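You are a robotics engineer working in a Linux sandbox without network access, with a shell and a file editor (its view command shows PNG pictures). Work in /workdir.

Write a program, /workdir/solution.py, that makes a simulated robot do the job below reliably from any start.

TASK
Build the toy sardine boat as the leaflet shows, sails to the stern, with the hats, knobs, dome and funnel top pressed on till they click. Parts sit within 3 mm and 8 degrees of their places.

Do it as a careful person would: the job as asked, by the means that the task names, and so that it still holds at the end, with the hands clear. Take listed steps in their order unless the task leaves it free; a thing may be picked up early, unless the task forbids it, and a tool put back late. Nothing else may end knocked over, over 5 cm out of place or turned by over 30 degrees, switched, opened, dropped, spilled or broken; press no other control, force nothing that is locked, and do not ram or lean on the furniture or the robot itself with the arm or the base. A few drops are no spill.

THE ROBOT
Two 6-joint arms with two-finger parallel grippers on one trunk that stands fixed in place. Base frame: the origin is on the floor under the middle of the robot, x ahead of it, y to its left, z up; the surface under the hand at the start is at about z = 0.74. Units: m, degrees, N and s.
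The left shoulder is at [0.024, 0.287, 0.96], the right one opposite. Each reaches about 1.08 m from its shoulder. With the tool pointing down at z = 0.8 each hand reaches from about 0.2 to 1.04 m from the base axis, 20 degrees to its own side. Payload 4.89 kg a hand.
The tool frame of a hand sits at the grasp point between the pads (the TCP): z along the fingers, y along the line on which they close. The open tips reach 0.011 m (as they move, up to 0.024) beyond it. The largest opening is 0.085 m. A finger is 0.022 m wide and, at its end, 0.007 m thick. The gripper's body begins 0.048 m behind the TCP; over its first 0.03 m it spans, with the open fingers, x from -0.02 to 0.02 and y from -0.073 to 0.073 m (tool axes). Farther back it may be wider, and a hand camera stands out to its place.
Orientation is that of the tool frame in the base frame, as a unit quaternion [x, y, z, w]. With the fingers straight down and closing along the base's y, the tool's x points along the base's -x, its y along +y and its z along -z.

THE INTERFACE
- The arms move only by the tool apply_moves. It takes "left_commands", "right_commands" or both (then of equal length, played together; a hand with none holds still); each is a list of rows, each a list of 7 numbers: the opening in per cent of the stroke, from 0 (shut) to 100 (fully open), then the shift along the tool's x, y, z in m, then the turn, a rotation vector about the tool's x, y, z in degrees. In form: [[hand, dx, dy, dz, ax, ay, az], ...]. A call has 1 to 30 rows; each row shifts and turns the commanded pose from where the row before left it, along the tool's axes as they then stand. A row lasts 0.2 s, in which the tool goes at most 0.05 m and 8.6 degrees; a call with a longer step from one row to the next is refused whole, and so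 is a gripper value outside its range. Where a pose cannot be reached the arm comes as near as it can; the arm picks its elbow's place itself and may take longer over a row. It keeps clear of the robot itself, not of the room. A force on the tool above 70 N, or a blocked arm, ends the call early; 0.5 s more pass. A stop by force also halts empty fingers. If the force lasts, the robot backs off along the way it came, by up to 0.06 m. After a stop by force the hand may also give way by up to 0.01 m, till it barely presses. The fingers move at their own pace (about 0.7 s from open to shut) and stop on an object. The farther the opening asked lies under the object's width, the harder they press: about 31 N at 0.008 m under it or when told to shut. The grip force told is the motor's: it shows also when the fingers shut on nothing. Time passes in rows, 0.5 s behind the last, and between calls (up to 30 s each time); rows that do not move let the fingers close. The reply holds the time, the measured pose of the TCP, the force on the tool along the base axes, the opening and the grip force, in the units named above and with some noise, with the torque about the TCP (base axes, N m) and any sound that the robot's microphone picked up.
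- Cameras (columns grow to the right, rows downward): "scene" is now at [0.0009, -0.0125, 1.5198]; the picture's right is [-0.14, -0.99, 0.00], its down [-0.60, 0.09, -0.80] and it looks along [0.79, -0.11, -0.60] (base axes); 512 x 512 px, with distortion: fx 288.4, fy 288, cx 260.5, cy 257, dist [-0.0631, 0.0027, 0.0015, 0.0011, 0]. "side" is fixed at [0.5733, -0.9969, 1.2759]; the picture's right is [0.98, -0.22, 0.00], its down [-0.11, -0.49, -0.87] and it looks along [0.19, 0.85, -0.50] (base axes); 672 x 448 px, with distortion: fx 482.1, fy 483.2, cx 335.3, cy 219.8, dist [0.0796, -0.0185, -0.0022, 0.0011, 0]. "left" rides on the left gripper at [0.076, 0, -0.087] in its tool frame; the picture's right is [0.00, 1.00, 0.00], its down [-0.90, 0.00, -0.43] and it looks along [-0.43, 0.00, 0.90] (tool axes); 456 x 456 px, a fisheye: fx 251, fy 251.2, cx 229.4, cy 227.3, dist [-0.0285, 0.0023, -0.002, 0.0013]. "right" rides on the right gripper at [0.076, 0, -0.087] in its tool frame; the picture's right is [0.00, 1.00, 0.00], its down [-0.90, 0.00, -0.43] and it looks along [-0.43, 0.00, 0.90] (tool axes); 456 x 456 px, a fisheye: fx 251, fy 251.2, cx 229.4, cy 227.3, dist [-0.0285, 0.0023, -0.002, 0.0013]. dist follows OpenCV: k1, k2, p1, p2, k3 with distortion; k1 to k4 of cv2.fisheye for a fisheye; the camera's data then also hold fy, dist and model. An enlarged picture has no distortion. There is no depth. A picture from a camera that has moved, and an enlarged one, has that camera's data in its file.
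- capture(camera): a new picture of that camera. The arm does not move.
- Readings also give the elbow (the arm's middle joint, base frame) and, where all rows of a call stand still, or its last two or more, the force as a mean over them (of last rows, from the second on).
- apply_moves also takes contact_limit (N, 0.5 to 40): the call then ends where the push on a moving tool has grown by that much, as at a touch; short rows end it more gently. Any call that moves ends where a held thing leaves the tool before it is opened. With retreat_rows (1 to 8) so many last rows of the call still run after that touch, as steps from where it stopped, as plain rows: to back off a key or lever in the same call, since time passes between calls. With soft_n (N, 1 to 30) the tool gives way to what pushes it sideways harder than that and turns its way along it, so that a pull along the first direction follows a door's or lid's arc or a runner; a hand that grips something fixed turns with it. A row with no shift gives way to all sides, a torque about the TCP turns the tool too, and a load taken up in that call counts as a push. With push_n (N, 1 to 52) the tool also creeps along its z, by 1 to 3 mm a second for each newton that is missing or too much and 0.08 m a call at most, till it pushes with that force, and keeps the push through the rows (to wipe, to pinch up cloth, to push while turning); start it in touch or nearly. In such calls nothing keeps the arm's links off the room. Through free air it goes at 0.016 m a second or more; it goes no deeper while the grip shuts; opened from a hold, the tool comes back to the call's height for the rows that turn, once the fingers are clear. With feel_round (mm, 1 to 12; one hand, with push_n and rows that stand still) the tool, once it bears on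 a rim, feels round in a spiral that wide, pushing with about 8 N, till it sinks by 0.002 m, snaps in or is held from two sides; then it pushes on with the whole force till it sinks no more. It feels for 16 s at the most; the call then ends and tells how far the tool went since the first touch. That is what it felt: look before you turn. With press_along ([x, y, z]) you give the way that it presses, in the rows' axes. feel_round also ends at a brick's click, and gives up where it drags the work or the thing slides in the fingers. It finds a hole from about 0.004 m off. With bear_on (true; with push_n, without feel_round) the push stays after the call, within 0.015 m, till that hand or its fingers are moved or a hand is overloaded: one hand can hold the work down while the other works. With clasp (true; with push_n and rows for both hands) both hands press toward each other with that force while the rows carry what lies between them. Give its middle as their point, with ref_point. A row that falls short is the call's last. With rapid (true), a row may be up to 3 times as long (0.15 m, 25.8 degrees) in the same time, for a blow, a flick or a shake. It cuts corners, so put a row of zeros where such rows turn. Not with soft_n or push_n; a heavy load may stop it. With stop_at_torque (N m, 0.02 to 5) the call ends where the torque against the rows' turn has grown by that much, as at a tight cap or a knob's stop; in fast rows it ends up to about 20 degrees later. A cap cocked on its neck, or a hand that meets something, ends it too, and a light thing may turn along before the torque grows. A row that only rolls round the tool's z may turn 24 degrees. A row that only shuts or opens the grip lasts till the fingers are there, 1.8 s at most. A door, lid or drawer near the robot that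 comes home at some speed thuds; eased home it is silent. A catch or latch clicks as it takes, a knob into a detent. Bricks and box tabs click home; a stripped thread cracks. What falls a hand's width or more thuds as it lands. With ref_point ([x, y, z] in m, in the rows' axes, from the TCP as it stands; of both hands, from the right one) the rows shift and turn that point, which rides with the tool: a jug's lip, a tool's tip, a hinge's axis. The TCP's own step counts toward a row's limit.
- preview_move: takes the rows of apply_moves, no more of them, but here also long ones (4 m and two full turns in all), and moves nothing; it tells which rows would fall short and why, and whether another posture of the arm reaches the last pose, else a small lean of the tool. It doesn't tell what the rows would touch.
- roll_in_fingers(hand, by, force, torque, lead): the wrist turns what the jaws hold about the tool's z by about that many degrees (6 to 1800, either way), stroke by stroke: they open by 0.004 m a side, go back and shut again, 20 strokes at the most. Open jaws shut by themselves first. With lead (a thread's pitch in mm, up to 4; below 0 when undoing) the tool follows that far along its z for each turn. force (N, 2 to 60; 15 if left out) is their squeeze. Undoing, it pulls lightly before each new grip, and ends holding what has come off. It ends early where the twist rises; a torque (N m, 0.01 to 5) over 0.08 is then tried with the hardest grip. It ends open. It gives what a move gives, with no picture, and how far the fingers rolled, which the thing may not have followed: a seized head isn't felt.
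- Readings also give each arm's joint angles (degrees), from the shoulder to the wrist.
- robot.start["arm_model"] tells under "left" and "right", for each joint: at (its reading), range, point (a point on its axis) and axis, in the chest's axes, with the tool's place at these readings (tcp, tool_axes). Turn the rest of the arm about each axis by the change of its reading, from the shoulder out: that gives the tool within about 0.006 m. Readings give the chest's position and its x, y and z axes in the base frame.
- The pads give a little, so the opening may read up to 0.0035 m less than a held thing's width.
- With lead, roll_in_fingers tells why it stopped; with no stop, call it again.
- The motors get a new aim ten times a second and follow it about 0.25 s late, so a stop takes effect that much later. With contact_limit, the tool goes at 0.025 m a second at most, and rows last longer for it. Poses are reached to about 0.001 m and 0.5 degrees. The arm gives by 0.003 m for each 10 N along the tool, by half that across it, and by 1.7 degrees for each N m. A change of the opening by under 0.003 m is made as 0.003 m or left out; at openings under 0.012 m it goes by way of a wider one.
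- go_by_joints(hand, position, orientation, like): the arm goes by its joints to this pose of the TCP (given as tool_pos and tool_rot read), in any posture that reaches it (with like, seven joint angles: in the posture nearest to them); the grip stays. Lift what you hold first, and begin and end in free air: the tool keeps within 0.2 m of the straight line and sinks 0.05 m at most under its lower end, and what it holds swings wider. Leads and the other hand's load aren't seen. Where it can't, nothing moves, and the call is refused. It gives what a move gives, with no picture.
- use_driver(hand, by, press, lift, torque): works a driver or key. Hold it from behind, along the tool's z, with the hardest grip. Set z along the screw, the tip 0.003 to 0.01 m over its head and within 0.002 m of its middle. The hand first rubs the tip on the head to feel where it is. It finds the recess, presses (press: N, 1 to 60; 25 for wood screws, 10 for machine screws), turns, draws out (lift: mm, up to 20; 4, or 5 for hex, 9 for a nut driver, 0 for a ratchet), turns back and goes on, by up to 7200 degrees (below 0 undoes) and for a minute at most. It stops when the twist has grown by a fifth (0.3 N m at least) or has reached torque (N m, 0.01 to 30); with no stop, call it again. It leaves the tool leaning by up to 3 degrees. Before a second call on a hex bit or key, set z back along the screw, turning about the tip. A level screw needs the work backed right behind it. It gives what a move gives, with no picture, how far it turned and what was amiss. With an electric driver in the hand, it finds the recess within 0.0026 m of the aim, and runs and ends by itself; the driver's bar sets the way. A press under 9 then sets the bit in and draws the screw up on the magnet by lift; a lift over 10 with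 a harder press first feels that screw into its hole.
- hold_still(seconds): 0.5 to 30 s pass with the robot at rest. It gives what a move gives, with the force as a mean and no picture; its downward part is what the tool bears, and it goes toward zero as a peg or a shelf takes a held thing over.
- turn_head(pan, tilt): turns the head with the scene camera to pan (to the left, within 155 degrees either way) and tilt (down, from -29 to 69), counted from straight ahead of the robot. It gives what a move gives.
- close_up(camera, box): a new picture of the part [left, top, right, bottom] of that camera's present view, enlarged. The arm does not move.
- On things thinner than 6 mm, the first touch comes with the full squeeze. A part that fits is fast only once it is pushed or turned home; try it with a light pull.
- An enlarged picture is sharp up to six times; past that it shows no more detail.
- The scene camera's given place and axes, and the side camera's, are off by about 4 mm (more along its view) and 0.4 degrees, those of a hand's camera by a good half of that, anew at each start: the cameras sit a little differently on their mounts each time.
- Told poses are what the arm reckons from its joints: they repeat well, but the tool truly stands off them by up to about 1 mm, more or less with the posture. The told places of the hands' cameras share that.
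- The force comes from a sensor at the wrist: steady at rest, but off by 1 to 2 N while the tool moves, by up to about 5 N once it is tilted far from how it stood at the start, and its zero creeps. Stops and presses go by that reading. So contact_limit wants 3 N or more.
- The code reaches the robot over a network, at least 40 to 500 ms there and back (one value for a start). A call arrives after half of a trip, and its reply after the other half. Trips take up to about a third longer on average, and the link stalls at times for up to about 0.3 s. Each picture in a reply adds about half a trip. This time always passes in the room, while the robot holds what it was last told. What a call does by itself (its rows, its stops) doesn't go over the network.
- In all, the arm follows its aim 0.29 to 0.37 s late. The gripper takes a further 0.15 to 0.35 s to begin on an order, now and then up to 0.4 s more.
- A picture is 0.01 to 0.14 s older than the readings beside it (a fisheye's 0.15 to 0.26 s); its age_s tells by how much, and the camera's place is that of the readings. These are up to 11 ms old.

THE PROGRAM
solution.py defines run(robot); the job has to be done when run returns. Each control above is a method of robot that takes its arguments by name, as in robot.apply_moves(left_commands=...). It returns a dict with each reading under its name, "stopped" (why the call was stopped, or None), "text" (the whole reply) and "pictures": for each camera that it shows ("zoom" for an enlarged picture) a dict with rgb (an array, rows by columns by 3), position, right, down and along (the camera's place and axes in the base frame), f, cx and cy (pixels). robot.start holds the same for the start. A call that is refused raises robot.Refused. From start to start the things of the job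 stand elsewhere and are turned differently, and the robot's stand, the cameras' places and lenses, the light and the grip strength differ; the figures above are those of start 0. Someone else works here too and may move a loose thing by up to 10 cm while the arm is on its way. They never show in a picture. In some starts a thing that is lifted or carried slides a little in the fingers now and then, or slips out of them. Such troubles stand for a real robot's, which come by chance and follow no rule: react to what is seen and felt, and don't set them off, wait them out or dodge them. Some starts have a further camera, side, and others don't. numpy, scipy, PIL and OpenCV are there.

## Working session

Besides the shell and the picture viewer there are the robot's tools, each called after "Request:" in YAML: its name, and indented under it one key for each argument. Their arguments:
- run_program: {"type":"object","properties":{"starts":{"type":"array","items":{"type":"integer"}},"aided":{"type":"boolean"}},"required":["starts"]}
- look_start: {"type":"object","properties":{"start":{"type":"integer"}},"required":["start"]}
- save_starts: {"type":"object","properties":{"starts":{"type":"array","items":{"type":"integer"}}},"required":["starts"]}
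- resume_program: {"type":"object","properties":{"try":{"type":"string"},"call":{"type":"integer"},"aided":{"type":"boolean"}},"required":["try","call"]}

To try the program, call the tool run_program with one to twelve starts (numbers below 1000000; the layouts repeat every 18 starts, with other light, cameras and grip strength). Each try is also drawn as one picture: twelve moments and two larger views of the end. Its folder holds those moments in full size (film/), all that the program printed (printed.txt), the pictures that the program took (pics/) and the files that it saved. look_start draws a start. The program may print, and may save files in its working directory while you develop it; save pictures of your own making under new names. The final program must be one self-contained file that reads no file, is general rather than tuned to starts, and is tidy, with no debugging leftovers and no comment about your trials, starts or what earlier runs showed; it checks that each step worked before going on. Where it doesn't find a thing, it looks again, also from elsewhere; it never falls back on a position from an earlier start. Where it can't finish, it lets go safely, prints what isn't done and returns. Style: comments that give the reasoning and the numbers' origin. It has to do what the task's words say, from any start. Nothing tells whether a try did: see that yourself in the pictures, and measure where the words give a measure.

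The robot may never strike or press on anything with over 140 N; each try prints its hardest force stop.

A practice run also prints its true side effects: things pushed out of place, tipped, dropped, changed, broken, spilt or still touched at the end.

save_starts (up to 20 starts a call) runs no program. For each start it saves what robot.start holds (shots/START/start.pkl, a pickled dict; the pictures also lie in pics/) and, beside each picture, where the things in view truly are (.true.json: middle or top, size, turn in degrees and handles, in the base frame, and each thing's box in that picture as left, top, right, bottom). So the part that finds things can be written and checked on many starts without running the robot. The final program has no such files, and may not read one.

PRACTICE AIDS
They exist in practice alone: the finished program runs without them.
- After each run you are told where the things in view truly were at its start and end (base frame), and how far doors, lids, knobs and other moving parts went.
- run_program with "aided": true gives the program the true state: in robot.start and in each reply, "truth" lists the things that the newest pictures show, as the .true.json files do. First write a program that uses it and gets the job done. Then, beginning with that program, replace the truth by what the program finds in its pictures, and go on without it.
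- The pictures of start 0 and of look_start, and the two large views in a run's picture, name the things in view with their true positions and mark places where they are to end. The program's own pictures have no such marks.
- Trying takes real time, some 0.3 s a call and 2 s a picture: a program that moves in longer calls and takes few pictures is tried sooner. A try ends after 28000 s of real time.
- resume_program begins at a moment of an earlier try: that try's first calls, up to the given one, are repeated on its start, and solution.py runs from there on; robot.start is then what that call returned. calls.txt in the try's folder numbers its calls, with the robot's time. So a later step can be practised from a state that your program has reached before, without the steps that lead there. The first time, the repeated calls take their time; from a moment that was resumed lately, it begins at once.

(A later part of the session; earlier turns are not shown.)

```bash
cd /workdir; cat src/c_reach.py src/d_fit.py
```

```text
# ---------------------------------------------------------------------------
# Reach and room
# ---------------------------------------------------------------------------

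# Link lengths and the left arm's base, from robot.start["arm_model"]; the right arm is its mirror image.
UPPER_ARM, FOREARM, SIDE_STEP, WRIST, HAND = 0.425, 0.392, 0.134, 0.100, 0.242
ARM_BASE = np.array([0.06, 0.42, 0.96])
MIRROR = {'left': np.array([1.0, 1.0, 1.0]), 'right': np.array([1.0, -1.0, 1.0])}
# The joints' ranges, narrowed: a stretched elbow or a flat wrist is singular, and the arm stalls there.
JOINT_LOW, JOINT_HIGH = np.array([-120, -60, 18, -55, 20, -168]), np.array([120, 100, 155, 260, 160, 168])
STROKE = 85.0  # mm
MOUNT = pose((0.0758, 0, -0.0869), turn('y', -25.48) @ turn('z', 90))  # the hand camera's told place on the tool
# The lower half of a ball with the links' radius of 40 mm, as points about 15 mm apart.
BOWL = 40 * MM * np.array([turn('z', 360 * k / count) @ turn('y', dip) @ (1, 0, 0)
                           for dip, count in ((0, 16), (25, 14), (48, 11), (70, 6), (90, 1)) for k in range(count)])


def aim(p, heading, pitch=0.0):
    """The tool at p, leaning by `pitch` from straight down toward `heading`, its jaws closing level."""
    return pose(p, turn('z', heading) @ turn('y', -pitch) @ np.diag([-1.0, 1.0, -1.0]))


def joints(side, T, leeway=0):
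    """The six joint angles for a tool pose (elbow up, wrist down), or None if it is out of reach."""
    x, z = T[:3, 0] * MIRROR[side], T[:3, 2] * MIRROR[side]
    wrist = T[:3, 3] * MIRROR[side] - HAND * z - ARM_BASE
    swing = np.arctan2(wrist[1], wrist[0]) + np.arcsin(SIDE_STEP / max(np.hypot(*wrist[:2]), SIDE_STEP))
    out, across = np.array([np.cos(swing), np.sin(swing), 0]), np.array([-np.sin(swing), np.cos(swing), 0])
    link = unit(np.cross(z, across))
    far, high = (wrist - WRIST * link) @ out, wrist[2] - WRIST * link[2]
    cosine = (far ** 2 + high ** 2 - UPPER_ARM ** 2 - FOREARM ** 2) / (2 * UPPER_ARM * FOREARM)
    elbow = np.arccos(np.clip(cosine, -1, 1))
    shoulder = np.arctan2(far, high) - np.arctan2(FOREARM * np.sin(elbow), UPPER_ARM + FOREARM * np.cos(elbow))
    q = np.degrees([-swing, shoulder, elbow, shoulder + elbow + np.arctan2(link[2], link @ out),
                    np.pi / 2 + np.arcsin(z @ across), np.arctan2(np.cross(link, x) @ z, -link @ x)])
    return q if np.all((q > JOINT_LOW - leeway) & (q < JOINT_HIGH + leeway)) else None


def posture(side, q):
    """The tool pose for these joint angles, and points on the underside of the forearm and the wrist."""
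    swing, shoulder, elbow, tip, lean, roll = np.radians(q) * (-1, 1, 1, 1, 1, 1)
    out, across = np.array([np.cos(swing), np.sin(swing), 0]), np.array([-np.sin(swing), np.cos(swing), 0])
    joint = ARM_BASE + UPPER_ARM * (np.sin(shoulder) * out + np.cos(shoulder) * UP)
    end = joint + FOREARM * (np.sin(shoulder + elbow) * out + np.cos(shoulder + elbow) * UP)
    link = np.cos(tip - shoulder - elbow) * out + np.sin(tip - shoulder - elbow) * UP
    inner = end - SIDE_STEP * across
    wrist = inner + WRIST * link
    z = np.sin(lean) * np.cross(across, link) - np.cos(lean) * across
    x = np.sin(roll) * np.cross(z, link) - np.cos(roll) * link
    x, z = x * MIRROR[side], z * MIRROR[side]
    # The housings stand out past the joints by up to 20 mm more than the links' radius.
    axis = np.vstack([np.linspace(joint, end, 20)[5:], np.linspace(end + 0.02 * across, inner, 9),
                      np.linspace(inner - 0.015 * link, wrist + 0.01 * link, 8)])
    T = pose(wrist * MIRROR[side] + HAND * z, np.column_stack([x, np.cross(z, x), z]))
    return T, (axis[:, None] * MIRROR[side] + BOWL).reshape(-1, 3)


def tip_reach(opening):
    """How far the fingertips reach beyond the TCP (mm): they swing on 57.5 mm links, and reach 11 mm when open."""
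    return np.sqrt(57.5 ** 2 - (opening / 2 - 5.6) ** 2) - 33


def skin(corners, spacing):
    """Points over the faces of a six-sided solid, given its corners as a 2 x 2 x 2 array in mm."""
    P = np.array(corners, float).reshape(2, 2, 2, 3)
    for axis in range(3):
        a, b = np.take(P, 0, axis), np.take(P, 1, axis)
        P = np.linspace(a, b, int(norm(b - a).max() / spacing) + 2, axis=axis)
    inner = np.zeros(P.shape[:3], bool)
    inner[1:-1, 1:-1, 1:-1] = True
    return P[~inner] * MM


def finger_solids(opening):
    """The corners of the pads, their backs and the links of both fingers (mm, tool frame)."""
    tip, y = tip_reach(opening), opening / 2
    # Each: half its width along x, and its (y, z) outline, as the other hand's camera shows them.
    pieces = [(11, [(y, tip), (y + 6.6, tip), (y, tip - 37.5), (y + 6.6, tip - 37.5)]),
              (8, [(y + 6.6, tip - 5.5), (y + 13.5, tip - 5.5), (y + 6.6, tip - 42), (y + 13.5, tip - 42)]),
              (14, [(y + 1, tip - 38), (y + 17, tip - 38), (y + 1, tip - 50), (y + 32, tip - 44)]),
              (19.5, [(y + 1, tip - 50), (y + 14, tip - 44), (6, -84), (20, -84)]),
              (14, [(y + 18, tip - 50), (y + 33, tip - 44), (40, -96), (68, -68 - 0.27 * opening)])]
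    return [[(i * half, side * y, z) for i in (-1, 1) for y, z in outline]
            for half, outline in pieces for side in (-1, 1)]


PALM = [(x, y * (1 if z > -60 else 2), z) for x in (-15, 15) for y in (-22, 22) for z in (-48, -82)]


@functools.cache
def hand_points(opening):
    """The hand's surface as two point sets: the fingertips and the rest."""
    solids = finger_solids(opening)
    blocks = [((-19, 19), (-44, 44), (-100, -82)), ((-54, -30), (-16, 16), (-120, -82)),
              ((66, 100), (-14, 14), (-115, -82)), ((38, 66), (-6, 6), (-125, -103))]
    angle = np.linspace(0, 2 * np.pi, 36, endpoint=False)
    barrel = [(39 * np.cos(a), 39 * np.sin(a), z) for a in angle for z in range(-100, -300, -7)]
    rest = [skin(corners, 6) for corners in solids[4:] + [PALM] + [list(itertools.product(*b)) for b in blocks]]
    return np.vstack([skin(corners, 3) for corners in solids[:4]]), np.vstack(rest + [np.array(barrel) * MM])


class Relief:
    """The height of everything on the table over a 1 mm grid, widened by several margins.

    What clears it at one pose also clears it all the way straight up from there.
    """

    CORNER, CELLS = np.array([0.3, -1.0]), (1100, 2000)
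    MARGINS = (1, 2, 4, 8, 16)  # mm

    def __init__(self, things):
        solids = [apply(thing.T, corners) for thing in things for corners, _, _ in thing.shape.solids]
        self.outlines = [(cv2.convexHull(np.round((P[:, 1::-1] - self.CORNER[::-1]) / MM * 16).astype(np.int32)),
                          P[:, 2].max()) for P in sorted(solids, key=lambda P: P[:, 2].max())]
        self.maps = {}

    def heights(self, P, margin=1):
        if margin not in self.maps:
            self.maps[margin] = heights = np.full(self.CELLS, TABLE, np.float32)
            for outline, top in self.outlines:
                cv2.fillConvexPoly(heights, outline, top, shift=4)
                cv2.polylines(heights, [outline], True, top, 2 * margin - 1, shift=4)
        cell = np.clip(np.round((P[..., :2] - self.CORNER) / MM).astype(int), 0, np.array(self.CELLS) - 1)
        return self.maps[margin][cell[..., 0], cell[..., 1]]

    def clears(self, P, margin, headroom=None):
        return bool(np.all(P[..., 2] >= self.heights(P, margin) + (margin if headroom is None else headroom) * MM))

    def room(self, side, T, opening, leeway=0):
        """The widest margin (mm) that the arm keeps at this pose; 0 if it touches or cannot reach.

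        The fingertips, whose place is known best, need half of it sideways and 1 mm below.
        """
        q = joints(side, T, leeway)
        if q is None:
            return 0
        arm, (tips, rest) = posture(side, q)[1], (apply(T, P) for P in hand_points(round(opening)))
        kept = 0
        for narrow, margin in zip(self.MARGINS, self.MARGINS[1:]):
            if not (self.clears(arm, max(margin, 8)) and self.clears(tips, narrow, 1) and self.clears(rest, margin)):
                break
            kept = margin
        return kept


def grip_pose(heading, pitch, width, low, offset=0.0, behind=None):
    """The tool's pose in a part's frame, with the pads' lowest corner `low` mm above the part's underside.

    That corner lies `behind` the part's axis; unless given, the nearer to it the more the tool leans, so
    that the axis enters the pads within about 2 mm above the corner. `offset` moves the pads along the heading.
    """
    side = 1 if pitch >= 0 else -1
    T = aim((0, 0, 0), heading, pitch)
    behind = 11 * (1 - abs(pitch) / 45) if behind is None else behind
    corner = turn('z', heading) @ (offset - side * behind, 0, low)
    return shifted(T, (corner - T[:3, :3] @ (side * 11, 0, tip_reach(width))) * MM)


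# ---------------------------------------------------------------------------
# Fitting a shape to a picture's edges
# ---------------------------------------------------------------------------

def colours(picture):
    """The picture in Lab, with the colour channels weighted up: shadows change them less than lightness."""
    if picture.lab is None:
        picture.lab = cv2.cvtColor(picture.rgb.astype(np.float32) / 255, cv2.COLOR_RGB2Lab) * np.float32([1, 1.3, 1.3])
    return picture.lab


def unhidden(picture, thing, P):
    """Which of the points lie in the picture, and behind nothing that is known to stand in the way."""
    local = apply(inverse(picture.T), P)
    seen = (local[:, 2] > 0.02) & picture.inside(picture.pixels(local), 3)
    P = P + 1.5 * MM * unit(picture.T[:3, 3] - P)  # so that what a thing stands on does not hide its foot
    for other, T in picture.screens:
        if other is not thing and seen.any():
            back = inverse(T)
            seen[seen] = ~other.shape.hides(apply(back, P[seen]), apply(back, picture.T[:3, 3]), 0.7 * MM)
    return seen


def edges_seen(picture, thing, T):
    """The thing's edge samples in view: their points in its own frame, their pixels and their normals."""
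    index, _ = thing.shape.shown(apply(inverse(T), picture.T[:3, 3]))
    E = thing.shape.edges[index]
    E = E[unhidden(picture, thing, apply(T, E[:, :3]))]
    uv = picture.project(apply(T, E[:, :3]))
    along = unit(picture.project(apply(T, E[:, :3] + 0.1 * MM * E[:, 3:6])) - uv)
    return E[:, :3], uv, along[:, ::-1] * (-1, 1)


def nearest_edges(smooth, uv, normals, reach):
    """How far along each normal the likeliest edge lies (px), and how clear it is (0 to 1)."""
    s = np.arange(-int(2 * reach) - 3, int(2 * reach) + 4) / 2
    line = uv[:, None] + s[:, None] * normals[:, None]
    sideways = (normals[:, ::-1] * (1, -1))[:, None]
    profile = sum(sample(smooth, line + k * sideways) for k in (-1.5, 0, 1.5)) / 3
    step, s = norm(profile[:, 2:] - profile[:, :-2]), s[2:-2]
    before, here, after = step[:, :-2], step[:, 1:-1], step[:, 2:]
    merit = np.where((here >= before) & (here > after), np.sqrt(here) * np.exp(-0.5 * (s / (0.6 * reach)) ** 2), 0)
    best = np.arange(len(uv)), merit.argmax(axis=1)
    a, b, c = before[best], here[best], after[best]
    offset = s[best[1]] + np.clip(0.25 * (a - c) / np.minimum(a - 2 * b + c, -1e-6), -0.25, 0.25)
    return offset, np.clip((b - 0.7) / 2.5, 0, 1) * (merit[best] > 0)  # grain makes steps of about 0.7


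def refine(pictures, thing, start, spread, axes=np.eye(3), about=None, reach=1.5 * MM, begin=None):
    """The pose near `start` that lays the thing's edges on the pictures', and the share of them found there.

    `spread` is the doubt about `start`: mm along and degrees round `axes` (or a set for each), about `about`.
    The edges are first sought within `reach` of where the pose `begin` (else `start`) puts them.
    """
    about = start[:3, 3] if about is None else about
    basis = linalg.block_diag(*np.broadcast_to(axes, (2, 3, 3))) * np.r_[np.array(spread[:3]) * MM, np.radians(spread[3:])]

    def moved(d):
        return nudged(start, basis @ d, about)

    d = np.zeros(6)
    if begin is not None:
        change = gap(start, begin)
        change[:3] = apply(begin @ inverse(start), about) - about
        d = np.linalg.solve(basis, change)
    smooth = [cv2.GaussianBlur(colours(picture), (0, 0), 0.9) for picture in pictures]
    for share in (1, 0.7, 0.45, 0.3, 0.2, 0):
        T, terms = moved(d), []
        for picture, image in zip(pictures, smooth):
            P, uv, normals = edges_seen(picture, thing, T)
            if len(P) < 12:
                continue
            scale = picture.scale(apply(T, P.mean(axis=0)))
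            width = max(2.0, share * reach * scale)
            offset, clarity = nearest_edges(image, uv, normals, width)
            slope = np.column_stack([np.sum((picture.project(apply(moved(d + e), P)) - uv) * normals, axis=1)
                                     for e in 1e-3 * np.eye(6)]) / 1e-3
            # Neighbouring samples err alike, so a picture counts as 40 samples, each good to 0.1 mm or 0.4 px.
            weight = min(1, 40 / len(P)) / max(0.1 * MM * scale, 0.4, width / 5) ** 2
            terms.append((normals, slope, offset, clarity, np.full(len(P), weight), np.full(len(P), width / 3.5),
                          np.full(len(P), max(1.0, 0.25 * MM * scale))))
        if not terms:
            return start, 0.0
        normals, slope, offset, clarity, weight, soft, near = (np.concatenate(column) for column in zip(*terms))
        step = np.zeros(6)
        for _ in range(6):
            w = weight * clarity / (1 + ((offset - slope @ step) / soft) ** 2)
            step = np.linalg.solve(slope.T @ (slope * w[:, None]) + np.eye(6), slope.T @ (w * offset) - d)
        d = d + step
        found = np.sqrt(clarity) * (np.abs(offset - slope @ step) < near)
    # A thing that is shifted along its long edges still matches those, so its worst direction counts too.
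    matched, sought = (normals.T @ (normals * w[:, None]) for w in (found, np.ones(len(found))))
    return moved(d), (found.mean() + linalg.eigvalsh(matched, sought + 0.01 * np.eye(2))[0]) / 2


def edge_directions(picture, blur):
    """Per pixel, the direction of the edge as (cos, sin) of twice its angle; near 0 where there is none."""
    if blur not in picture.directions:
        image = cv2.GaussianBlur(colours(picture), (0, 0), blur)
        gx, gy = (cv2.Sobel(image, -1, *order, scale=blur / 8) for order in ((1, 0), (0, 1)))
        xx, yy, xy = (np.sum(a * b, axis=2) for a, b in ((gx, gx), (gy, gy), (gx, gy)))
        level_ = xx + yy + 0.5 * cv2.GaussianBlur(xx + yy, (0, 0), 2 * blur) + 0.5
        picture.directions[blur] = np.dstack([xx - yy, 2 * xy]) / level_[..., None]
    return picture.directions[blur]


def doubled(normals):
    nx, ny = normals.T
    return np.column_stack([nx * nx - ny * ny, 2 * nx * ny])


def search(picture, thing, poses, reach, step, axes=np.eye(3)[:2], count=3):
    """Slide each pose over a grid along two axes; give the few placings whose edges agree best with the picture."""
    n = int(reach / step)
    grid = np.stack(np.meshgrid(*[np.arange(-n, n + 1) * step] * 2), axis=-1).reshape(-1, 2) @ axes
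    blur = float(np.clip(np.round(0.8 * step * picture.scale(poses[0][:3, 3])), 1, 8))
    field, found = edge_directions(picture, blur), []
    for T in poses:
        P, _, normals = edges_seen(picture, thing, T)
        if len(P) < 12:
            continue
        chosen = np.linspace(0, len(P) - 1, min(len(P), 120)).astype(int)
        uv = picture.project(apply(T, P[chosen]) + grid[:, None])
        agreement = np.sum(sample(field, uv) * doubled(normals[chosen]), axis=2)
        score = np.mean(agreement * picture.inside(uv), axis=1).reshape(2 * n + 1, -1)
        for i in np.flatnonzero(score == ndimage.maximum_filter(score, 5)):
            found.append((score.flat[i], shifted(T, grid[i])))
    return [T for _, T in sorted(found, key=lambda item: -item[0])[:count]]


def best_fit(fits):
    return max(fits, key=lambda fit: fit[1], default=(None, 0.0))


def locate(pictures, thing, spread, reach, turns=(0,)):
    """Like refine, from the best of several beginnings within `reach` of the thing's supposed pose."""
    def best(begins, near):
        return best_fit(refine(pictures, thing, thing.T, spread, reach=near, begin=begin) for begin in begins)

    # The widest picture, which comes last, shows roughly where it is. Edges 1.5 mm apart can
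    # be taken for each other in that one, so the closest picture is then searched round that.
    poses = [nudged(thing.T, np.r_[0, 0, 0, 0, 0, np.radians(yaw)]) for yaw in turns]
    T, support = best([thing.T] + search(pictures[-1], thing, poses, reach, reach / 10), 1.5 * MM)
    if len(pictures) > 1:
        T, support = best([T] + search(pictures[0], thing, [T], 2.5 * MM, 0.25 * MM), 0.7 * MM)
    return T, support


def orientations(part, step=12):
    """Rotations some `step` degrees apart, for every way in which a part can lie."""
    # The part's axis runs over a sphere, of 41253 square degrees, in a sunflower's spiral.
    tilts = np.degrees(np.arccos(np.linspace(1, -1, 41253 // step ** 2)))
    return [turn('z', 137.5 * i) @ turn('y', tilt) @ turn('z', spin) for i, tilt in enumerate(tilts)
            for spin in range(0, part.period or 1, step) if tilt <= 90 or not part.reversible]


def tumble(pictures, part, reach, step, count):
    """Try a part in every orientation within `reach` of its supposed place; give the poses that agree best."""
    middle = part.shape.middle()
    centre, n, half = apply(part.T, middle), int(reach / step), int(0.65 * part.shape.size() / step)
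    shifts = np.stack(np.meshgrid(*[np.arange(-n, n + 1) * step] * 3), axis=-1).reshape(-1, 3)
    shifts = shifts[norm(shifts) <= reach]

    def matcher(picture):
        """Gives the agreement for all shifts at once, since a shift does little more than slide the part's image."""
        cell, origin, bare = step * picture.scale(centre), picture.project(centre), copy.copy(picture)
        bare.screens = []

        def cells(uv, limit):
            return tuple(np.clip(np.round((uv - origin) / cell).astype(int) + limit, 0, 2 * limit).T[::-1])

        def match(T):
            _, uv, normals = edges_seen(bare, part, T)
            template = np.zeros((2 * half + 1, 2 * half + 1, 2), np.float32)
            np.add.at(template, cells(uv, half), doubled(normals) / max(len(uv), 1))
            return cv2.matchTemplate(field, template, cv2.TM_CCORR)[slides]

        grid = origin + np.stack(np.meshgrid(*[np.arange(-half - n, half + n + 1) * cell] * 2), axis=-1)
        field = sample(edge_directions(picture, float(max(1, round(0.8 * cell)))), grid)
        field, slides = np.float32(field * picture.inside(grid)[..., None]), cells(picture.project(centre + shifts), n)
        return match

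    matchers, found = [matcher(picture) for picture in pictures], []
    for R in orientations(part):
        T = pose(centre - R @ middle, R)
        score = sum(match(T) for match in matchers)
        found.append((score.max(), shifted(T, shifts[score.argmax()])))
    return [T for _, T in heapq.nlargest(count, found, key=lambda item: item[0])]


def how_it_lies(pictures, part, reach, others):
    """The pose, in any orientation, that pictures from several sides show a part in; and the support in each.

    It is not sought where one of the other parts is known to be.
    """
    middle, step = part.shape.middle(), max(1.2 * MM, part.shape.size() / 35)

    def fitted(T, lean=12):
        for share, near in ((1, 2.5 * step), (0.35, step)):
            spread = share * np.array([8, 8, 8, lean, lean, 12])
            T, _ = refine(pictures, part, T, spread, about=apply(T, middle), reach=near)
        # The arm's errors differ from view to view, so each view is judged with a little play.
        supports = np.array([refine([picture], part, T, [0.7] * 6)[1] for picture in pictures])
        counts = [len(edges_seen(picture, part, T)[0]) for picture in pictures]
        taken = any(norm(apply(T, middle) - apply(other.T, other.shape.middle())) < 7 * MM for other in others)
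        # Edges that show count for a pose and missing ones against it: that tells a top from an underside.
        return -np.inf if taken else (supports - 0.45) @ counts, T, supports

    def turned(T, R):
        return pose(apply(T, middle) - R @ middle, R)

    def best(fits):
        return max(fits, key=lambda fit: fit[0])

    found = best(fitted(T) for T in [part.T] + tumble(pictures, part, reach, step, 40 if part.holder else 24))
    flipped = turned(found[1], found[1][:3, :3] @ turn('x', 180))
    if not part.reversible:
        found = best([found, fitted(flipped)])
    elif tilt_of(flipped) < 90:
        found = fitted(flipped)
    # If it fits about as well standing, it stands.
    evidence, *standing = fitted(turned(found[1], upright(found[1])[:3, :3]), lean=0.01)
    return standing if evidence > found[0] - 0.1 * abs(found[0]) else found[1:]
```

```bash
cd /workdir; cat src/g_arm.py src/z_debug.py; cat x4.py
```

```text
# ---------------------------------------------------------------------------
# An arm with its camera
# ---------------------------------------------------------------------------

GIVE = np.array([0.2, 0.2, 0.45]) * MM  # how far the outstretched arm gives per newton along the tool's axes


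class Setback(Exception):
    """A step did not go as it should have."""


def pad_lines(opening):
    """The edges of the two pads that face the hand's camera, in the tool frame."""
    shape, tip, facing = Shape(0.8), tip_reach(opening), unit(np.array([1.0, 0, -1]))
    lines = [((11, 1.49, -34), (11, 1.49, -5)), ((11, 6.59, -34), (11, 6.59, -5)), ((-11, 0, -34), (-11, 0, -5)),
             ((11, 2, -37.45), (11, 6.5, -37.45)), ((10.5, 2, -3.07), (10.5, 6.5, -3.07)), ((-6, 0, 0), (6, 0, 0))]
    for side, ends in itertools.product((-1, 1), lines):
        shape.line(*[(x, side * (opening / 2 + y), tip + z) for x, y, z in ends], facing, facing)
    return Thing('pads', shape, None)


@functools.cache
def fingers(opening):
    shape = Shape()
    for corners in finger_solids(opening) + [PALM]:
        shape.solid(corners)
    return Thing('fingers', shape, None)


class Arm:
    def __init__(self, robot, side):
        self.robot, self.side = robot, side
        self.bias, self.correction = np.zeros(3), np.eye(4)
        self.clicked = False  # whether a click was heard since this was last cleared
        self.read(robot.start)
        self.aimed, self.jaws = self.T, self.opening  # what it was last told
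        self.lens = Picture(robot.capture(camera=side)['pictures'][side])
        self.part = self.grip = self.hold = None  # what it carries, how, and the pose of that in the tool frame

    def read(self, reply):
        side = self.side
        self.T = pose(reply[side + '_tool_pos'] + self.bias, Rotation.from_quat(reply[side + '_tool_rot']).as_matrix())
        self.opening, self.force = reply[side + '_opening'] / MM, np.array(reply[side + '_ft_force'])
        self.clicked = self.clicked or any(word in str(reply.get('heard')) for word in ('snap', 'click'))

    def follow(self, path, **options):
        """Play a row for each pose of the path; tell why it was stopped, if it was."""
        percent = float(np.clip(self.jaws / STROKE * 100 + 0.5, 0, 100)) if self.jaws else 0.0
        for i in range(0, len(path), 30):
            rows = []
            for T in path[i:i + 30]:
                step, self.aimed = gap(np.eye(4), inverse(self.aimed) @ T), T
                rows.append([percent, *step[:3].tolist(), *np.degrees(step[3:]).tolist()])
            reply = self.robot.apply_moves(**{self.side + '_commands': rows}, **options)
            self.read(reply)
            if reply['stopped']:
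                self.aimed = self.T
            if self.part:
                self.part.T = self.T @ self.hold
                if self.opening < self.grip.width - 4:  # the pads give by 3.5 mm at most
                    raise Setback(f'the {self.part.name} has slipped')
            if reply['stopped']:
                return reply['stopped']
        return None

    def resync(self):
        """In free air the tool stands on the grid point nearest to its aim; any more than that is the aim's drift."""
        off, grid = gap(self.aimed, self.T), np.repeat([0.5 * MM, np.radians(0.25)], 3)
        self.aimed = nudged(self.aimed, off - np.clip(off, -grid, grid))

    def go(self, path):
        stopped = self.follow(path + path[-1:] * 2)
        if stopped or norm(self.T[:3, 3] - path[-1][:3, 3]) > 0.01:
            self.aimed = self.T
            raise Setback(f'the {self.side} arm did not get through ({stopped})')
        self.resync()

    def settle(self, T):
        """Make a short move in free air to the grid point nearest to T."""
        for _ in range(3):
            off = np.abs(gap(self.T, T))
            if off[:3].max() < 0.6 * MM and off[3:].max() < np.radians(0.35):
                break
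            self.go(straight(self.aimed, T, 0.02, 4))

    def travel(self, corners):
        path = [self.aimed]
        for T in corners:
            if norm(gap(path[-1], T)) > 1e-6:
                for q in blend(self.side, path[-1], T)[:0:-3][::-1]:
                    path += straight(path[-1], posture(self.side, q)[0], 0.048, 8.4)
                path.append(T)  # twice, since the arm lags and would cut the corner
        self.go(path[1:-1] or path)

    def press(self, zero, forces, sink):
        """Press straight down, harder step by step and with no side force, till a click or `sink` deeper."""
        give, floor = self.T[:3, :3] @ np.diag(GIVE) @ self.T[:3, :3].T, self.T[2, 3] - sink
        for force in forces:
            if self.clicked or self.T[2, 3] < floor:
                break
            goal = shifted(self.aimed, give @ (self.force - zero - force * UP))
            self.follow(straight(self.aimed, goal, 2 * MM) + [goal])
        self.follow(straight(self.aimed, self.T, 4 * MM) + [self.T] * 2)

    def set_jaws(self, opening):
        self.jaws = min(STROKE, opening)
        return self.follow([self.aimed] * 2)

    def screens(self, things, T=None):
        T = self.T if T is None else T
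        return [(fingers(round(self.opening)), T)] + [(thing, thing.T) for thing in things]

    def view(self, things, T=None):
        """The camera's whole view from a tool pose, to reckon what it would show."""
        self.lens.T = (self.T if T is None else T) @ MOUNT @ self.correction
        self.lens.screens = self.screens(things, T)
        return self.lens

    def close_up(self, points):
        view = self.view([])
        uv = np.clip(view.project(points), 0, view.size)
        half = np.clip(np.ptp(uv, axis=0).max() / 2 + 6, 38, 200)  # 38 px: enlarged six times
        data = self.robot.close_up(camera=self.side, box=view.box(middle_of(uv), half))['pictures']['zoom']
        # The picture tells the tool's pose too, without the readings' steady offset.
        tool = Picture(data).told @ inverse(MOUNT)
        offset = tool[:3, 3] - self.T[:3, 3]
        self.bias, self.aimed, self.T = self.bias + offset, shifted(self.aimed, offset), tool
        return data

    def look(self, points, things):
        picture = Picture(self.close_up(points), self.correction)
        picture.screens = self.screens(things)
        return picture

    def find_mount(self):
        """Find how the camera truly sits on the hand, from where it shows the open pads."""
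        pads = pad_lines(self.opening)
        P = pads.shape.edges[:, :3]
        picture = stitched([self.close_up(apply(self.T, P[side * P[:, 1] > 0] * 1.15)) for side in (-1, 1)])
        return mount_error(picture, pads, self.T)


def mount_error(picture, thing, T, spread=(3, 3, 3, 0.35, 0.35, 0.35), reach=10 * MM):
    """The correction of a camera's told pose under which it shows the thing at T, and the support for it."""
    axes, eye = picture.T[:3, :3], picture.T[:3, 3]
    sight = unit(T[:3, 3] - eye)
    poses = [shifted(T, k * reach / 4 * sight) for k in range(-3, 4)]
    fits = [refine([picture], thing, T, spread, axes, eye, reach / 10, begin)
            for begin in search(picture, thing, poses, reach, reach / 20, axes.T[:2], count=4)]
    seen, support = max(fits, key=lambda fit: fit[1], default=(T, 0.0))
    return inverse(picture.told) @ T @ inverse(seen) @ picture.T, support


# ======== development only ========
import pickle, time, traceback
from PIL import Image
np.set_printoptions(precision=1, suppress=True, linewidth=200)
D6 = np.array([1e3, 1e3, 1e3, 57.296, 57.296, 57.296])
DBG = dict(calls=0, n=0, log=[], depth=0, last=None)
def say(*a):
    DBG['log'].append(' '.join(str(x) for x in a))
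def flush():
    open('log.txt', 'w').write('\n'.join(DBG['log']) + '\n')
def draw(pictures, thing, T, tag):
    ims = []
    for pic in pictures:
        im = pic.rgb.copy()
        for p in edges_seen(pic, thing, T)[1]:
            cv2.circle(im, tuple(np.round(p * 16).astype(int)), 10, (255, 0, 255), -1, cv2.LINE_AA, 4)
        ims.append(im)
    h = max(i.shape[0] for i in ims)
    DBG['n'] += 1
    Image.fromarray(np.hstack([np.pad(i, ((0, h - len(i)), (0, 0), (0, 0))) for i in ims])).save(f"f{DBG['n']:03d}.jpg", quality=88)
    pickle.dump(dict(pics=[dict(rgb=cv2.imencode('.png', p.rgb)[1], f=p.f, centre=p.centre, T=p.T, told=p.told, screens=[(t.name, S) for t, S in p.screens]) for p in pictures], name=thing.name, T=T, prior=thing.T), open(f"f{DBG['n']:03d}.pkl", 'wb'))
    return f"f{DBG['n']:03d}"
def wrap_fit(name):
    inner = globals()[name]
    def outer(pictures, thing, *a, **k):
        DBG['depth'] += 1
        try: T, s = inner(pictures, thing, *a, **k)
        finally: DBG['depth'] -= 1
        if not DBG['depth']:
            say(f'   {name} {thing.name} s={s:.2f} d=', gap(thing.T, T) * D6, draw(pictures, thing, T, name))
        return T, s
    globals()[name] = outer
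def quiet(owner, name):
    inner = getattr(owner, name) if owner else globals()[name]
    def outer(*a, **k):
        DBG['depth'] += 1
        try: return inner(*a, **k)
        finally: DBG['depth'] -= 1
    setattr(owner, name, outer) if owner else globals().__setitem__(name, outer)
wrap_fit('refine'); wrap_fit('locate')
quiet(Scan, 'candidates'); quiet(Bench, 'find_leaflet'); quiet(Bench, 'find_sails'); quiet(None, 'mount_error')
def after(owner, name, f, before=None):
    inner = getattr(owner, name)
    def outer(self, *a, **k):
        if before: before(self, *a, **k)
        r = inner(self, *a, **k)
        if f: f(self, r, *a, **k)
        return r
    setattr(owner, name, outer)
after(Arm, 'find_mount', lambda s, r: say('calib', s.side, round(r[1], 2), gap(np.eye(4), r[0]) * D6))
def _found(s, r, picture, scores):
    im = picture.rgb.copy()
    for t in s.things():
        for p in edges_seen(picture, t, t.T)[1]:
            cv2.circle(im, tuple(np.round(p * 16).astype(int)), 8, (255, 0, 255), -1, cv2.LINE_AA, 4)
    DBG['n'] += 1
    Image.fromarray(im).save(f"f{DBG['n']:03d}.jpg")
    say('found', f"f{DBG['n']:03d}", *[f"{p.name}:{scores.get(p, 0):.2f}" for p in s.loose() if scores.get(p, 0) < 0.65])
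after(Bench, 'find_parts', _found)
after(Bench, 'survey', lambda s, r: say('survey', *[f'{t.name}={t.T[0,3]*1e3:.0f},{t.T[1,3]*1e3:.0f},{yaw_of(t.T):.0f}' for t in s.things()]))
def _pick(s, part, t):
    say(f' pick {part.name} {t.side} {np.array(t.grip[1:6], float)} tw {t.twist} pitch {-np.degrees(np.arcsin(t.pick[2,0])):.0f} at', part.T[:3, 3] * 1e3, 'call', DBG['calls'])
after(Hands, 'pick', None, _pick)
def _state(s, part):
    flush()
    keep = s.robot
    s.robot = None
    state = dict(T={t.name: t.T for t in s.things()}, placed=[p.name for p in s.aboard()], holders=[p.holder.name for p in s.sails], head=s.head_correction, top=s.top,
                 arms={k: (a.bias, a.correction, a.aimed, a.jaws) for k, a in s.arms.items()})
    s.robot = keep
    pickle.dump(state, open(f"state{DBG['calls']}.pkl", 'wb'))
    say(f"== {part.name} call {DBG['calls']} t={time.time() - DBG['t0']:.0f}")
after(Job, 'advance', None, _state)
_init = Setback.__init__
def _setback(s, *a):
    _init(s, *a); say('SETBACK', *a, 'call', DBG['calls']); flush()
Setback.__init__ = _setback
def _follow(s, r, path, **k):
    if k or r or DBG.get('press') or not s.jaws and len(path) == 2:
        say(f'     {s.side[0]} n={len(path)} {list(k.values()) or ""} {'stop' if r else ''} z={s.T[2,3]*1e3:.1f} short', (s.T[:3, 3] - path[-1][:3, 3]) * 1e3, 'F', s.force, f'open {s.opening:.1f}', *DBG['extra'])
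after(Arm, 'follow', _follow)
after(Arm, 'press', lambda s, r, *a: DBG.update(press=0), lambda s, *a: DBG.update(press=1))
after(Hands, 'put', None, lambda s, arm, place: say(' put on', place.host.name, 'call', DBG['calls']))
class Spy:
    def __init__(s, robot): s._r = robot
    def __getattr__(s, n):
        v = getattr(s._r, n)
        if not callable(v) or n == 'Refused': return v
        def call(**k):
            DBG['calls'] += 1
            r = v(**k)
            for t in r.get('truth') or (): DBG.setdefault('truth', {})[t['name']] = t
            DBG['extra'] = [l[:100] for l in r['text'].split('\n') if l.split(':')[0] not in r and 'truth' not in l[:12] and 'joints allow' not in l and l.strip() and 'stopped in row' not in l]
            DBG['extra'] += [f'{k}={r[k]}' for k in r if 'sound' in k or 'hear' in k]
            if DBG['extra'] and n == 'apply_moves' and 'contact_limit' not in k and not DBG.get('press'): say('     !', DBG['extra'])
            if r.get('stopped') and 'force on the tool changed' not in r['stopped']: say('     STOP', r['stopped'], 'call', DBG['calls'], 'open', r['left_opening'], r['right_opening'], r['left_tool_pos'], r['right_tool_pos'])
            return r
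        return call
def _resume(spy):
    import base64
    S = pickle.loads(base64.b64decode(STATE))
    spy.start = spy.hold_still(seconds=0.5)
    def load(s):
        by = {p.holder.name: p.holder for p in s.sails}
        for p, n in zip(s.sails, S.get('holders', by)): p.holder = by[n]
        for t in [s.hull, s.leaflet, *s.parts, *by.values()]: t.T = S['T'].get(t.name)
        for p in s.parts: p.placed = p.name in S['placed']
        s.head_correction, s.top = S['head'], S['top']
        for k, a in s.arms.items():
            a.bias, a.correction, a.aimed, a.jaws = S['arms'][k]; a.read(spy.start)
        def once(): del s.survey
        def once2(): del s.fetch_early
        s.fetch_early = once2
        for p in s.parts: p.astray = p.name in ASTRAY
        if ASTRAY:
            for a in s.arms.values(): a.aimed = a.T; a.jaws = a.opening
        else: s.survey = once
    Bench.calibrate = load
STATE = None; ASTRAY = ()
def attempt(step, *a):
    try: step(*a)
    except Setback as e: print(f'Setback: {e}.'); return False
    except Exception as e: say('ERROR', traceback.format_exc()); print('ERROR', repr(e)); flush(); return False
    return True
quiet(Bench, 'whereabouts')
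_lies = how_it_lies
def how_it_lies(pictures, part, *a):
    DBG['depth'] += 1
    try: T, sup = _lies(pictures, part, *a)
    finally: DBG['depth'] -= 1
    say('   examine', part.name, 'guess', apply(part.T, part.shape.middle()) * 1e3, 'is', apply(T, part.shape.middle()) * 1e3, 'axis', np.round(T[:3, 2] * 100), f'tilt {tilt_of(T):.0f} s=', np.round(sup * 100), draw(pictures, part, T, ''))
    return T, sup
_run = run
def run(robot):
    DBG['t0'] = time.time()
    try:
        spy = Spy(robot)
        if STATE: _resume(spy)
        _run(spy)
    except Exception as e:
        say(traceback.format_exc()); print('EXC', repr(e))
    say('end', DBG['calls'], round(time.time() - DBG['t0']))
    flush()
after(Hands, 'press_on_top', lambda s, r, arm, part, *a: say(f' top {part.name} sunk {r*1e3:.1f} click {arm.clicked} pitch {-np.degrees(np.arcsin(arm.T[2,0])):.0f}', a[1:]))
# drop test
DROP = dict(rng=None, done=set(), P=0.5)
_pick0 = Hands.pick
def _pick1(s, part, t):
    if DROP['rng'] is None: DROP['rng'] = np.random.default_rng(int(abs(s.arms['left'].correction[0, 3]) * 1e9) % 100000)
    _pick0(s, part, t)
    if part.name not in DROP['done']:
        DROP['done'].add(part.name); DROP['armed'] = DROP['rng'].random() < DROP['P']
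Hands.pick = _pick1
_travel0, _go0 = Arm.travel, Arm.go
def _travel1(s, corners):
    if s.part and DROP.pop('armed', 0): DROP['now'] = True
    _travel0(s, corners)
def _go1(s, path):
    if DROP.pop('now', 0):
        k = int(DROP['rng'].integers(1, max(2, len(path) - 1)))
        s.follow(path[:k])
        part, s.part = s.part, None
        s.jaws = min(STROKE, s.opening + 14); s.follow(path[k:k + 3] or [s.aimed]); s.follow([s.aimed]); s.jaws = 0; s.follow([s.aimed] * 4); s.part = part
        say('DROP', part.name, 'at', s.T[:3, 3] * 1e3, f'{k}/{len(path)}')
        raise Setback(f'test drop of {part.name}')
    _go0(s, path)
Arm.travel, Arm.go = _travel1, _go1
TN = {'cabin': 'boat cabin', 'wheelhouse': 'boat wheelhouse', 'roof': 'wheelhouse roof', 'funnel': 'boat funnel', 'red lamp': 'red boat lamp', 'green lamp': 'green boat lamp', 'lifebuoy': 'boat lifebuoy', 'skipper': 'toy skipper', 'deckhand': 'toy deckhand', 'aft sardine block': 'sardine block', 'fore sardine block': 'sardine block'}
def _build(s):
    goes, in_order = collections.Counter(), False
    while s.loose():
        part = s.loose()[0]
        goes[part] += 1
        if goes[part] > 7:
            say('GIVEUP', part.name); print('GIVEUP', part.name)
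            gone = [p for p in s.loose() if p is part or p.place.host is part or (part in s.parts[:4] and p.place.host is s.hull and -0.08 < p.place.seat[0, 3] < -0.04)]
            s.parts = [p for p in s.parts if p not in gone]; s.sails = [p for p in s.sails if p not in gone]
            continue
        in_order = (in_order or attempt(s.take_stock))
        t = DBG.get('truth', {}).get(TN.get(part.name, part.name))
        if part.astray and t: say('   truth', t['centre'], 'yaw', t['yaw'], 'tilt', t['tilt'])
        in_order = in_order and attempt(s.advance, part)
Job.build = _build
def attempt(step, *a):
    try: step(*a)
    except Setback as e: return False
    except Exception as e: say('ERROR', traceback.format_exc()); print('ERROR', repr(e)); flush(); return False
    return True
```

```bash
cd /workdir; ls runs | tail -8; cat t10.py; grep -n "mizzen" runs/024*222*/log.txt | grep -v "^.*survey" | cut -c1-220 | head -60
```

```text
023_start216
023_start217
024_start218
024_start219
024_start220
024_start221
024_start222
024_start223
from dev import *
lean=lambda T:np.degrees(np.arccos(-T[2,2]))*(1 if T[2,0]<=0 else -1)
for run,n,st in (('023_start207',18,75),('023_start209',80,334)):
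    pics,part,by,D=load_full(run,n)
    b=load_state(f'runs/{run}/state{st}.pkl'); p=b.by[part.name]
    p.T=how_it_lies(pics,part,0.025+part.shape.size()/5,[])[0]
    def carry(p,x):
        p.T=x.place.host.T@x.place.seat; p.placed=x.place is p.place; tl=tilt_of(p.T)
        print(f'{x.side} {x.grip} [{lean(x.pick):.0f}>{lean(x.put):.0f} t{tl:.0f} dz{(x.put@x.hold)[2,3]*1e3-p.T[2,3]*1e3:.0f}{" ok" if p.placed else ""}]',p.T[:3,3], round(time.time()-t))
        if tl<60: p.T=upright(p.T); p.T[2,3]=TABLE if x.place.host is BARE_TABLE else p.T[2,3]
    b.carry=carry; t=time.time()
    try:
        for k in range(5):
            if not p.placed: b.advance(p)
    except Setback as e: print('FAIL',e)
15:found f005 roof:0.45 mizzen sail:0.45 main sail:0.45
16:found f006 roof:0.45 mizzen sail:0.45 main sail:0.45
17:found f007 roof:0.45 mizzen sail:0.45 main sail:0.45
18:found f008 roof:0.45 mizzen sail:0.45 main sail:0.45
19:found f009 roof:0.45 mizzen sail:0.45 main sail:0.45
20:found f010 roof:0.45 mizzen sail:0.45 main sail:0.45
47:found f021 mizzen sail:0.45 main sail:0.45
92:found f036 mizzen sail:0.45 main sail:0.45
150:found f054 fore sardine block:0.52 mizzen sail:0.45 main sail:0.45
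151:found f055 fore sardine block:0.52 mizzen sail:0.45 main sail:0.45
152:found f056 fore sardine block:0.53 mizzen sail:0.45 main sail:0.45
153:found f057 fore sardine block:0.53 mizzen sail:0.45 main sail:0.45
154:found f058 fore sardine block:0.53 mizzen sail:0.45 main sail:0.45
155:found f059 fore sardine block:0.53 mizzen sail:0.45 main sail:0.45
174:found f067 mizzen sail:0.45 main sail:0.45
181:found f070 fore sardine block:0.55 mizzen sail:0.45 main sail:0.45
182:found f071 fore sardine block:0.55 mizzen sail:0.45 main sail:0.45
183:found f072 fore sardine block:0.55 mizzen sail:0.45 main sail:0.45
184:found f073 fore sardine block:0.55 mizzen sail:0.45 main sail:0.45
185:found f074 fore sardine block:0.55 mizzen sail:0.45 main sail:0.45
186:found f075 fore sardine block:0.55 mizzen sail:0.45 main sail:0.45
230:found f091 mizzen sail:0.45 main sail:0.45
245:found f096 mizzen sail:0.45 main sail:0.45
281:found f109 mizzen sail:0.45 main sail:0.45
315:found f120 red hat:0.33 mizzen sail:0.45 main sail:0.45
316:found f121 red hat:0.38 mizzen sail:0.45 main sail:0.45
317:found f122 red hat:0.38 mizzen sail:0.45 main sail:0.45
318:found f123 red hat:0.38 mizzen sail:0.45 main sail:0.45
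319:found f124 red hat:0.38 mizzen sail:0.45 main sail:0.45
320:found f125 red hat:0.38 mizzen sail:0.45 main sail:0.45
326:found f128 red hat:0.18 mizzen sail:0.45 main sail:0.45
327:found f129 red hat:0.57 mizzen sail:0.45 main sail:0.45
333:found f132 red hat:0.19 mizzen sail:0.45 main sail:0.45
334:found f133 red hat:0.45 mizzen sail:0.45 main sail:0.45
335:found f134 red hat:0.45 mizzen sail:0.45 main sail:0.45
336:found f135 red hat:0.45 mizzen sail:0.45 main sail:0.45
337:found f136 red hat:0.45 mizzen sail:0.45 main sail:0.45
338:found f137 red hat:0.45 mizzen sail:0.45 main sail:0.45
344:found f140 red hat:0.11 mizzen sail:0.45 main sail:0.45
345:found f141 red hat:0.26 mizzen sail:0.45 main sail:0.45
346:found f142 red hat:0.26 mizzen sail:0.45 main sail:0.45
347:found f143 red hat:0.26 mizzen sail:0.45 main sail:0.45
348:found f144 red hat:0.26 mizzen sail:0.45 main sail:0.45
349:found f145 red hat:0.26 mizzen sail:0.45 main sail:0.45
357:found f149 red hat:0.17 mizzen sail:0.45 main sail:0.45
358:found f150 red hat:0.40 mizzen sail:0.45 main sail:0.45
359:found f151 red hat:0.40 mizzen sail:0.45 main sail:0.45
360:found f152 red hat:0.40 mizzen sail:0.45 main sail:0.45
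361:found f153 red hat:0.40 mizzen sail:0.45 main sail:0.45
362:found f154 red hat:0.40 mizzen sail:0.45 main sail:0.45
368:found f157 red hat:0.18 mizzen sail:0.45 main sail:0.45
369:found f158 red hat:0.27 mizzen sail:0.45 main sail:0.45
370:found f159 red hat:0.27 mizzen sail:0.45 main sail:0.45
371:found f160 red hat:0.27 mizzen sail:0.45 main sail:0.45
372:found f161 red hat:0.27 mizzen sail:0.45 main sail:0.45
373:found f162 red hat:0.27 mizzen sail:0.45 main sail:0.45
380:found f165 mizzen sail:0.45 main sail:0.45
382:== mizzen sail call 716 t=2674
383: pick mizzen sail left [180.  10. 105.   0.   0.] tw 0 pitch 14 at [827.6 359.2 752.1] call 716
384:   locate mizzen sail's holder s=0.88 d= [ 1.5  0.  -0.9  0.   0.  -0.1] f166
```

```bash
cd /workdir; sed -n '382,$p' runs/024_start222/log.txt | grep -v "^survey\|^found" | cut -c1-200 | head -90
```

```text
== mizzen sail call 716 t=2674
 pick mizzen sail left [180.  10. 105.   0.   0.] tw 0 pitch 14 at [827.6 359.2 752.1] call 716
   locate mizzen sail's holder s=0.88 d= [ 1.5  0.  -0.9  0.   0.  -0.1] f166
   locate mizzen sail s=0.82 d= [-0.2  0.1  0.3  0.4  1.2  1.3] f167
     l n=11 [4]  z=882.9 short [ 0.4  0.4 -0.1] F [ 1.3 -0.7 -0.4] open 20.4
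     l n=2   z=882.9 short [ 0.4  0.4 -0.1] F [ 1.5 -0.6 -0.6] open 10.1
 put on hull call 724
DROP mizzen sail at [896.  250.4 963.1] 15/20
SETBACK test drop of mizzen sail call 728
   locate boat s=0.80 d= [ 0.  0.  0. -0.  0.  0.] f168
   truth [0.892, 0.388, 0.749] yaw 161.0 tilt 98
== mizzen sail call 744 t=3365
   examine mizzen sail guess [893.4 387.7 743.8] is [891.7 388.1 749.1] axis [ 28.  95. -14.] tilt 98 s= [93. 79. 90.] f173
 pick mizzen sail left [  0.  10. 127.   0.   0.] tw 0 pitch -0 at [851.  330.6 765.5] call 750
   locate mizzen sail s=0.74 d= [-0.4 -0.2 -0.  -0.  -0.  -0.1] f174
     l n=11 [4]  z=769.7 short [0.3 0.2 1. ] F [ 1.1 -1.3 -1.1] open 20.7
     l n=2   z=770.1 short [0.4 0.2 0.9] F [ 1.1 -1.3  1. ] open 9.2
 put on table call 756
   refine mizzen sail s=0.80 d= [ 0.1 -0.4  2.7 -8.3 -1.2 -0.3] f175
   refine mizzen sail s=0.78 d= [ 0.2 -0.5  2.1 -5.5 -0.9 -0.3] f176
   refine mizzen sail s=0.79 d= [ 0.1 -0.5  2.1 -5.6 -0.9 -0.3] f177
   refine mizzen sail s=0.80 d= [ 0.1 -0.5  2.3 -6.  -1.  -0.3] f178
   refine mizzen sail s=0.80 d= [ 0.1 -0.5  2.3 -6.1 -1.  -0.3] f179
   refine mizzen sail s=0.80 d= [ 0.1 -0.5  2.1 -5.3 -0.9 -0.3] f180
   refine mizzen sail s=0.78 d= [ 0.1 -0.5  2.2 -5.7 -0.9 -0.3] f181
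   refine mizzen sail s=0.77 d= [ 0.2 -0.4  2.7 -8.4 -1.2 -0.3] f182
   refine mizzen sail s=0.78 d= [ 0.2 -0.5  2.6 -7.6 -1.1 -0.3] f183
   refine mizzen sail s=0.79 d= [ 0.1 -0.5  2.6 -7.3 -1.1 -0.3] f184
   refine mizzen sail s=0.78 d= [ 0.2 -0.5  2.5 -7.5 -1.1 -0.3] f185
   refine mizzen sail s=0.83 d= [-0.  -0.2 -1.1  4.1  0.5 -0.1] f186
   refine mizzen sail s=0.81 d= [-0.  -0.2 -1.1  4.1  0.5 -0.1] f187
   refine mizzen sail s=0.83 d= [-0.  -0.2 -0.6  1.8  0.3 -0.1] f188
   refine mizzen sail s=0.82 d= [-0.  -0.2 -0.6  1.7  0.2 -0.1] f189
   refine mizzen sail s=0.82 d= [-0.  -0.2 -0.6  1.5  0.2 -0.1] f190
   refine mizzen sail s=0.83 d= [-0.  -0.2 -0.5  1.2  0.2 -0.1] f191
   refine mizzen sail s=0.83 d= [-0.  -0.2 -0.5  1.3  0.2 -0.1] f192
   refine mizzen sail s=0.82 d= [-0.  -0.2 -0.7  2.   0.3 -0.1] f193
   refine mizzen sail s=0.83 d= [-0.  -0.2 -0.6  1.6  0.2 -0.1] f194
   refine mizzen sail s=0.83 d= [-0.  -0.2 -0.5  1.3  0.2 -0.1] f195
   refine mizzen sail s=0.83 d= [-0.  -0.2 -0.6  1.5  0.2 -0.1] f196
     l n=10 [5]  z=779.6 short [ 0.5 -0.5  0.2] F [ 1.5 -1.1 -1.1] open 9.2
   truth [0.681, 0.122, 0.744] yaw -91.0 tilt 91
== mizzen sail call 766 t=3532
   examine mizzen sail guess [680.  120.2 750.5] is [681.3 122.1 744.5] axis [-100.    2.   -1.] tilt 91 s= [91. 88. 98.] f197
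 pick mizzen sail left [ 0. 16. 12.  0.  0.] tw 0 pitch -0 at [749.3  97.2 746.4] call 772
   locate mizzen sail s=0.63 d= [-0.8  0.2 -0.3  0.  -0.   0. ] f198
     l n=6 [4]  z=767.0 short [ 0.8  0.2 -0.4] F [ 1.  -0.9 -0.8] open 26.0
     l n=2   z=767.1 short [ 0.5  0.2 -0.3] F [ 1.2 -1.  -0.9] open 16.0
 put on table call 779
   refine mizzen sail s=0.45 d= [ 0.7 -0.3 -0.6  4.5 -2.5 -0. ] f199
   refine mizzen sail s=0.45 d= [ 0.5 -0.2 -0.6  2.6 -0.9 -0. ] f200
   refine mizzen sail s=0.44 d= [ 0.5 -0.2 -0.6  2.7 -0.9 -0. ] f201
   refine mizzen sail s=0.43 d= [ 0.6 -0.3 -0.6  4.1 -2.1 -0. ] f202
   refine mizzen sail s=0.44 d= [ 0.6 -0.2 -0.6  3.3 -1.5 -0. ] f203
   refine mizzen sail s=0.44 d= [ 0.6 -0.2 -0.6  3.5 -1.6 -0. ] f204
   refine mizzen sail s=0.63 d= [ 0.5  0.1  0.9 -2.6 -4.2  0.4] f205
   refine mizzen sail s=0.63 d= [ 0.5  0.1  0.9 -2.6 -4.2  0.4] f206
   refine mizzen sail s=0.64 d= [ 0.5  0.1  0.9 -2.6 -4.2  0.4] f207
   refine mizzen sail s=0.63 d= [ 0.5  0.1  0.9 -2.6 -4.2  0.4] f208
   refine mizzen sail s=0.63 d= [ 0.5  0.1  0.9 -2.6 -4.2  0.4] f209
   refine mizzen sail s=0.70 d= [-0.7  0.6 -1.4 -2.  -3.7  0.4] f210
   refine mizzen sail s=0.70 d= [-0.9  0.6 -1.7 -2.  -3.6  0.4] f211
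   refine mizzen sail s=0.64 d= [-1.6  1.  -3.1 -1.3 -2.3  0.3] f212
   refine mizzen sail s=0.58 d= [-0.1 -0.1  0.1  1.8 -1.3 -0.1] f213
   refine mizzen sail s=0.58 d= [-0.1 -0.1  0.1  1.7 -1.2 -0.1] f214
   refine mizzen sail s=0.58 d= [-0.1 -0.1  0.1  1.7 -1.2 -0.1] f215
   refine mizzen sail s=0.58 d= [-0.1 -0.1  0.1  1.8 -1.3 -0.1] f216
   refine mizzen sail s=0.57 d= [-0.1 -0.1  0.1  1.7 -1.2 -0.1] f217
   refine mizzen sail s=0.58 d= [-0.1 -0.1  0.1  1.9 -1.4 -0.1] f218
   refine mizzen sail s=0.58 d= [-0.1 -0.1  0.1  1.8 -1.3 -0.1] f219
   refine mizzen sail s=0.58 d= [-0.1 -0.1  0.1  1.1 -0.8 -0.1] f220
   refine mizzen sail s=0.59 d= [-0.1 -0.1  0.1  0.1 -0.2 -0.1] f221
   refine mizzen sail s=0.60 d= [-0.1 -0.1  0.1  0.3 -0.3 -0.1] f222
   refine mizzen sail s=0.60 d= [-0.1 -0.1  0.1  0.1 -0.2 -0.1] f223
   refine mizzen sail s=0.61 d= [ 0.8 -0.5  1.5 -0.1 -0.6 -0. ] f224
   refine mizzen sail s=0.66 d= [-1.8  0.6 -2.6  0.6  0.5 -0.2] f225
   refine mizzen sail s=0.62 d= [-2.1  0.8 -3.1  1.1  1.2 -0.2] f226
     l n=11 [5]  z=767.4 short [ 0.1 -0.3  1.5] F [ 1.1 -1.6  2.5] open 16.0
   truth [0.692, 0.138, 0.744] yaw -120.0 tilt 91
== mizzen sail call 790 t=3694
   examine mizzen sail guess [690.3 137.5 746. ] is [691.3 137.6 744.3] axis [-86.  50.  -1.] tilt 91 s= [87. 92. 88.] f227
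 pick mizzen sail left [ 0. 16. 12.  0.  0.] tw 0 pitch -0 at [738.6  82.7 746.5] call 797
   locate mizzen sail s=0.70 d= [-0.5  0.1 -0.4 -0.  -0.  -0. ] f228
     l n=6 [4]  z=767.4 short [ 0.4 -0.2  0.1] F [ 1.3 -1.4 -1.3] open 26.9
     l n=2   z=767.4 short [ 0.4 -0.2  0.1] F [ 1.4 -1.1 -1.2] open 16.0
 put on table call 803
   refine mizzen sail s=0.64 d= [-0.   0.3  0.2  3.4 -2.3  0.4] f229
   refine mizzen sail s=0.70 d= [ 0.2  0.1 -0.7  1.1  2.2  0.2] f230
   refine mizzen sail s=0.69 d= [ 0.3  0.1 -0.7  1.1  2.2  0.2] f231
   refine mizzen sail s=0.70 d= [ 0.2  0.1 -0.7  1.1  2.2  0.2] f232
```

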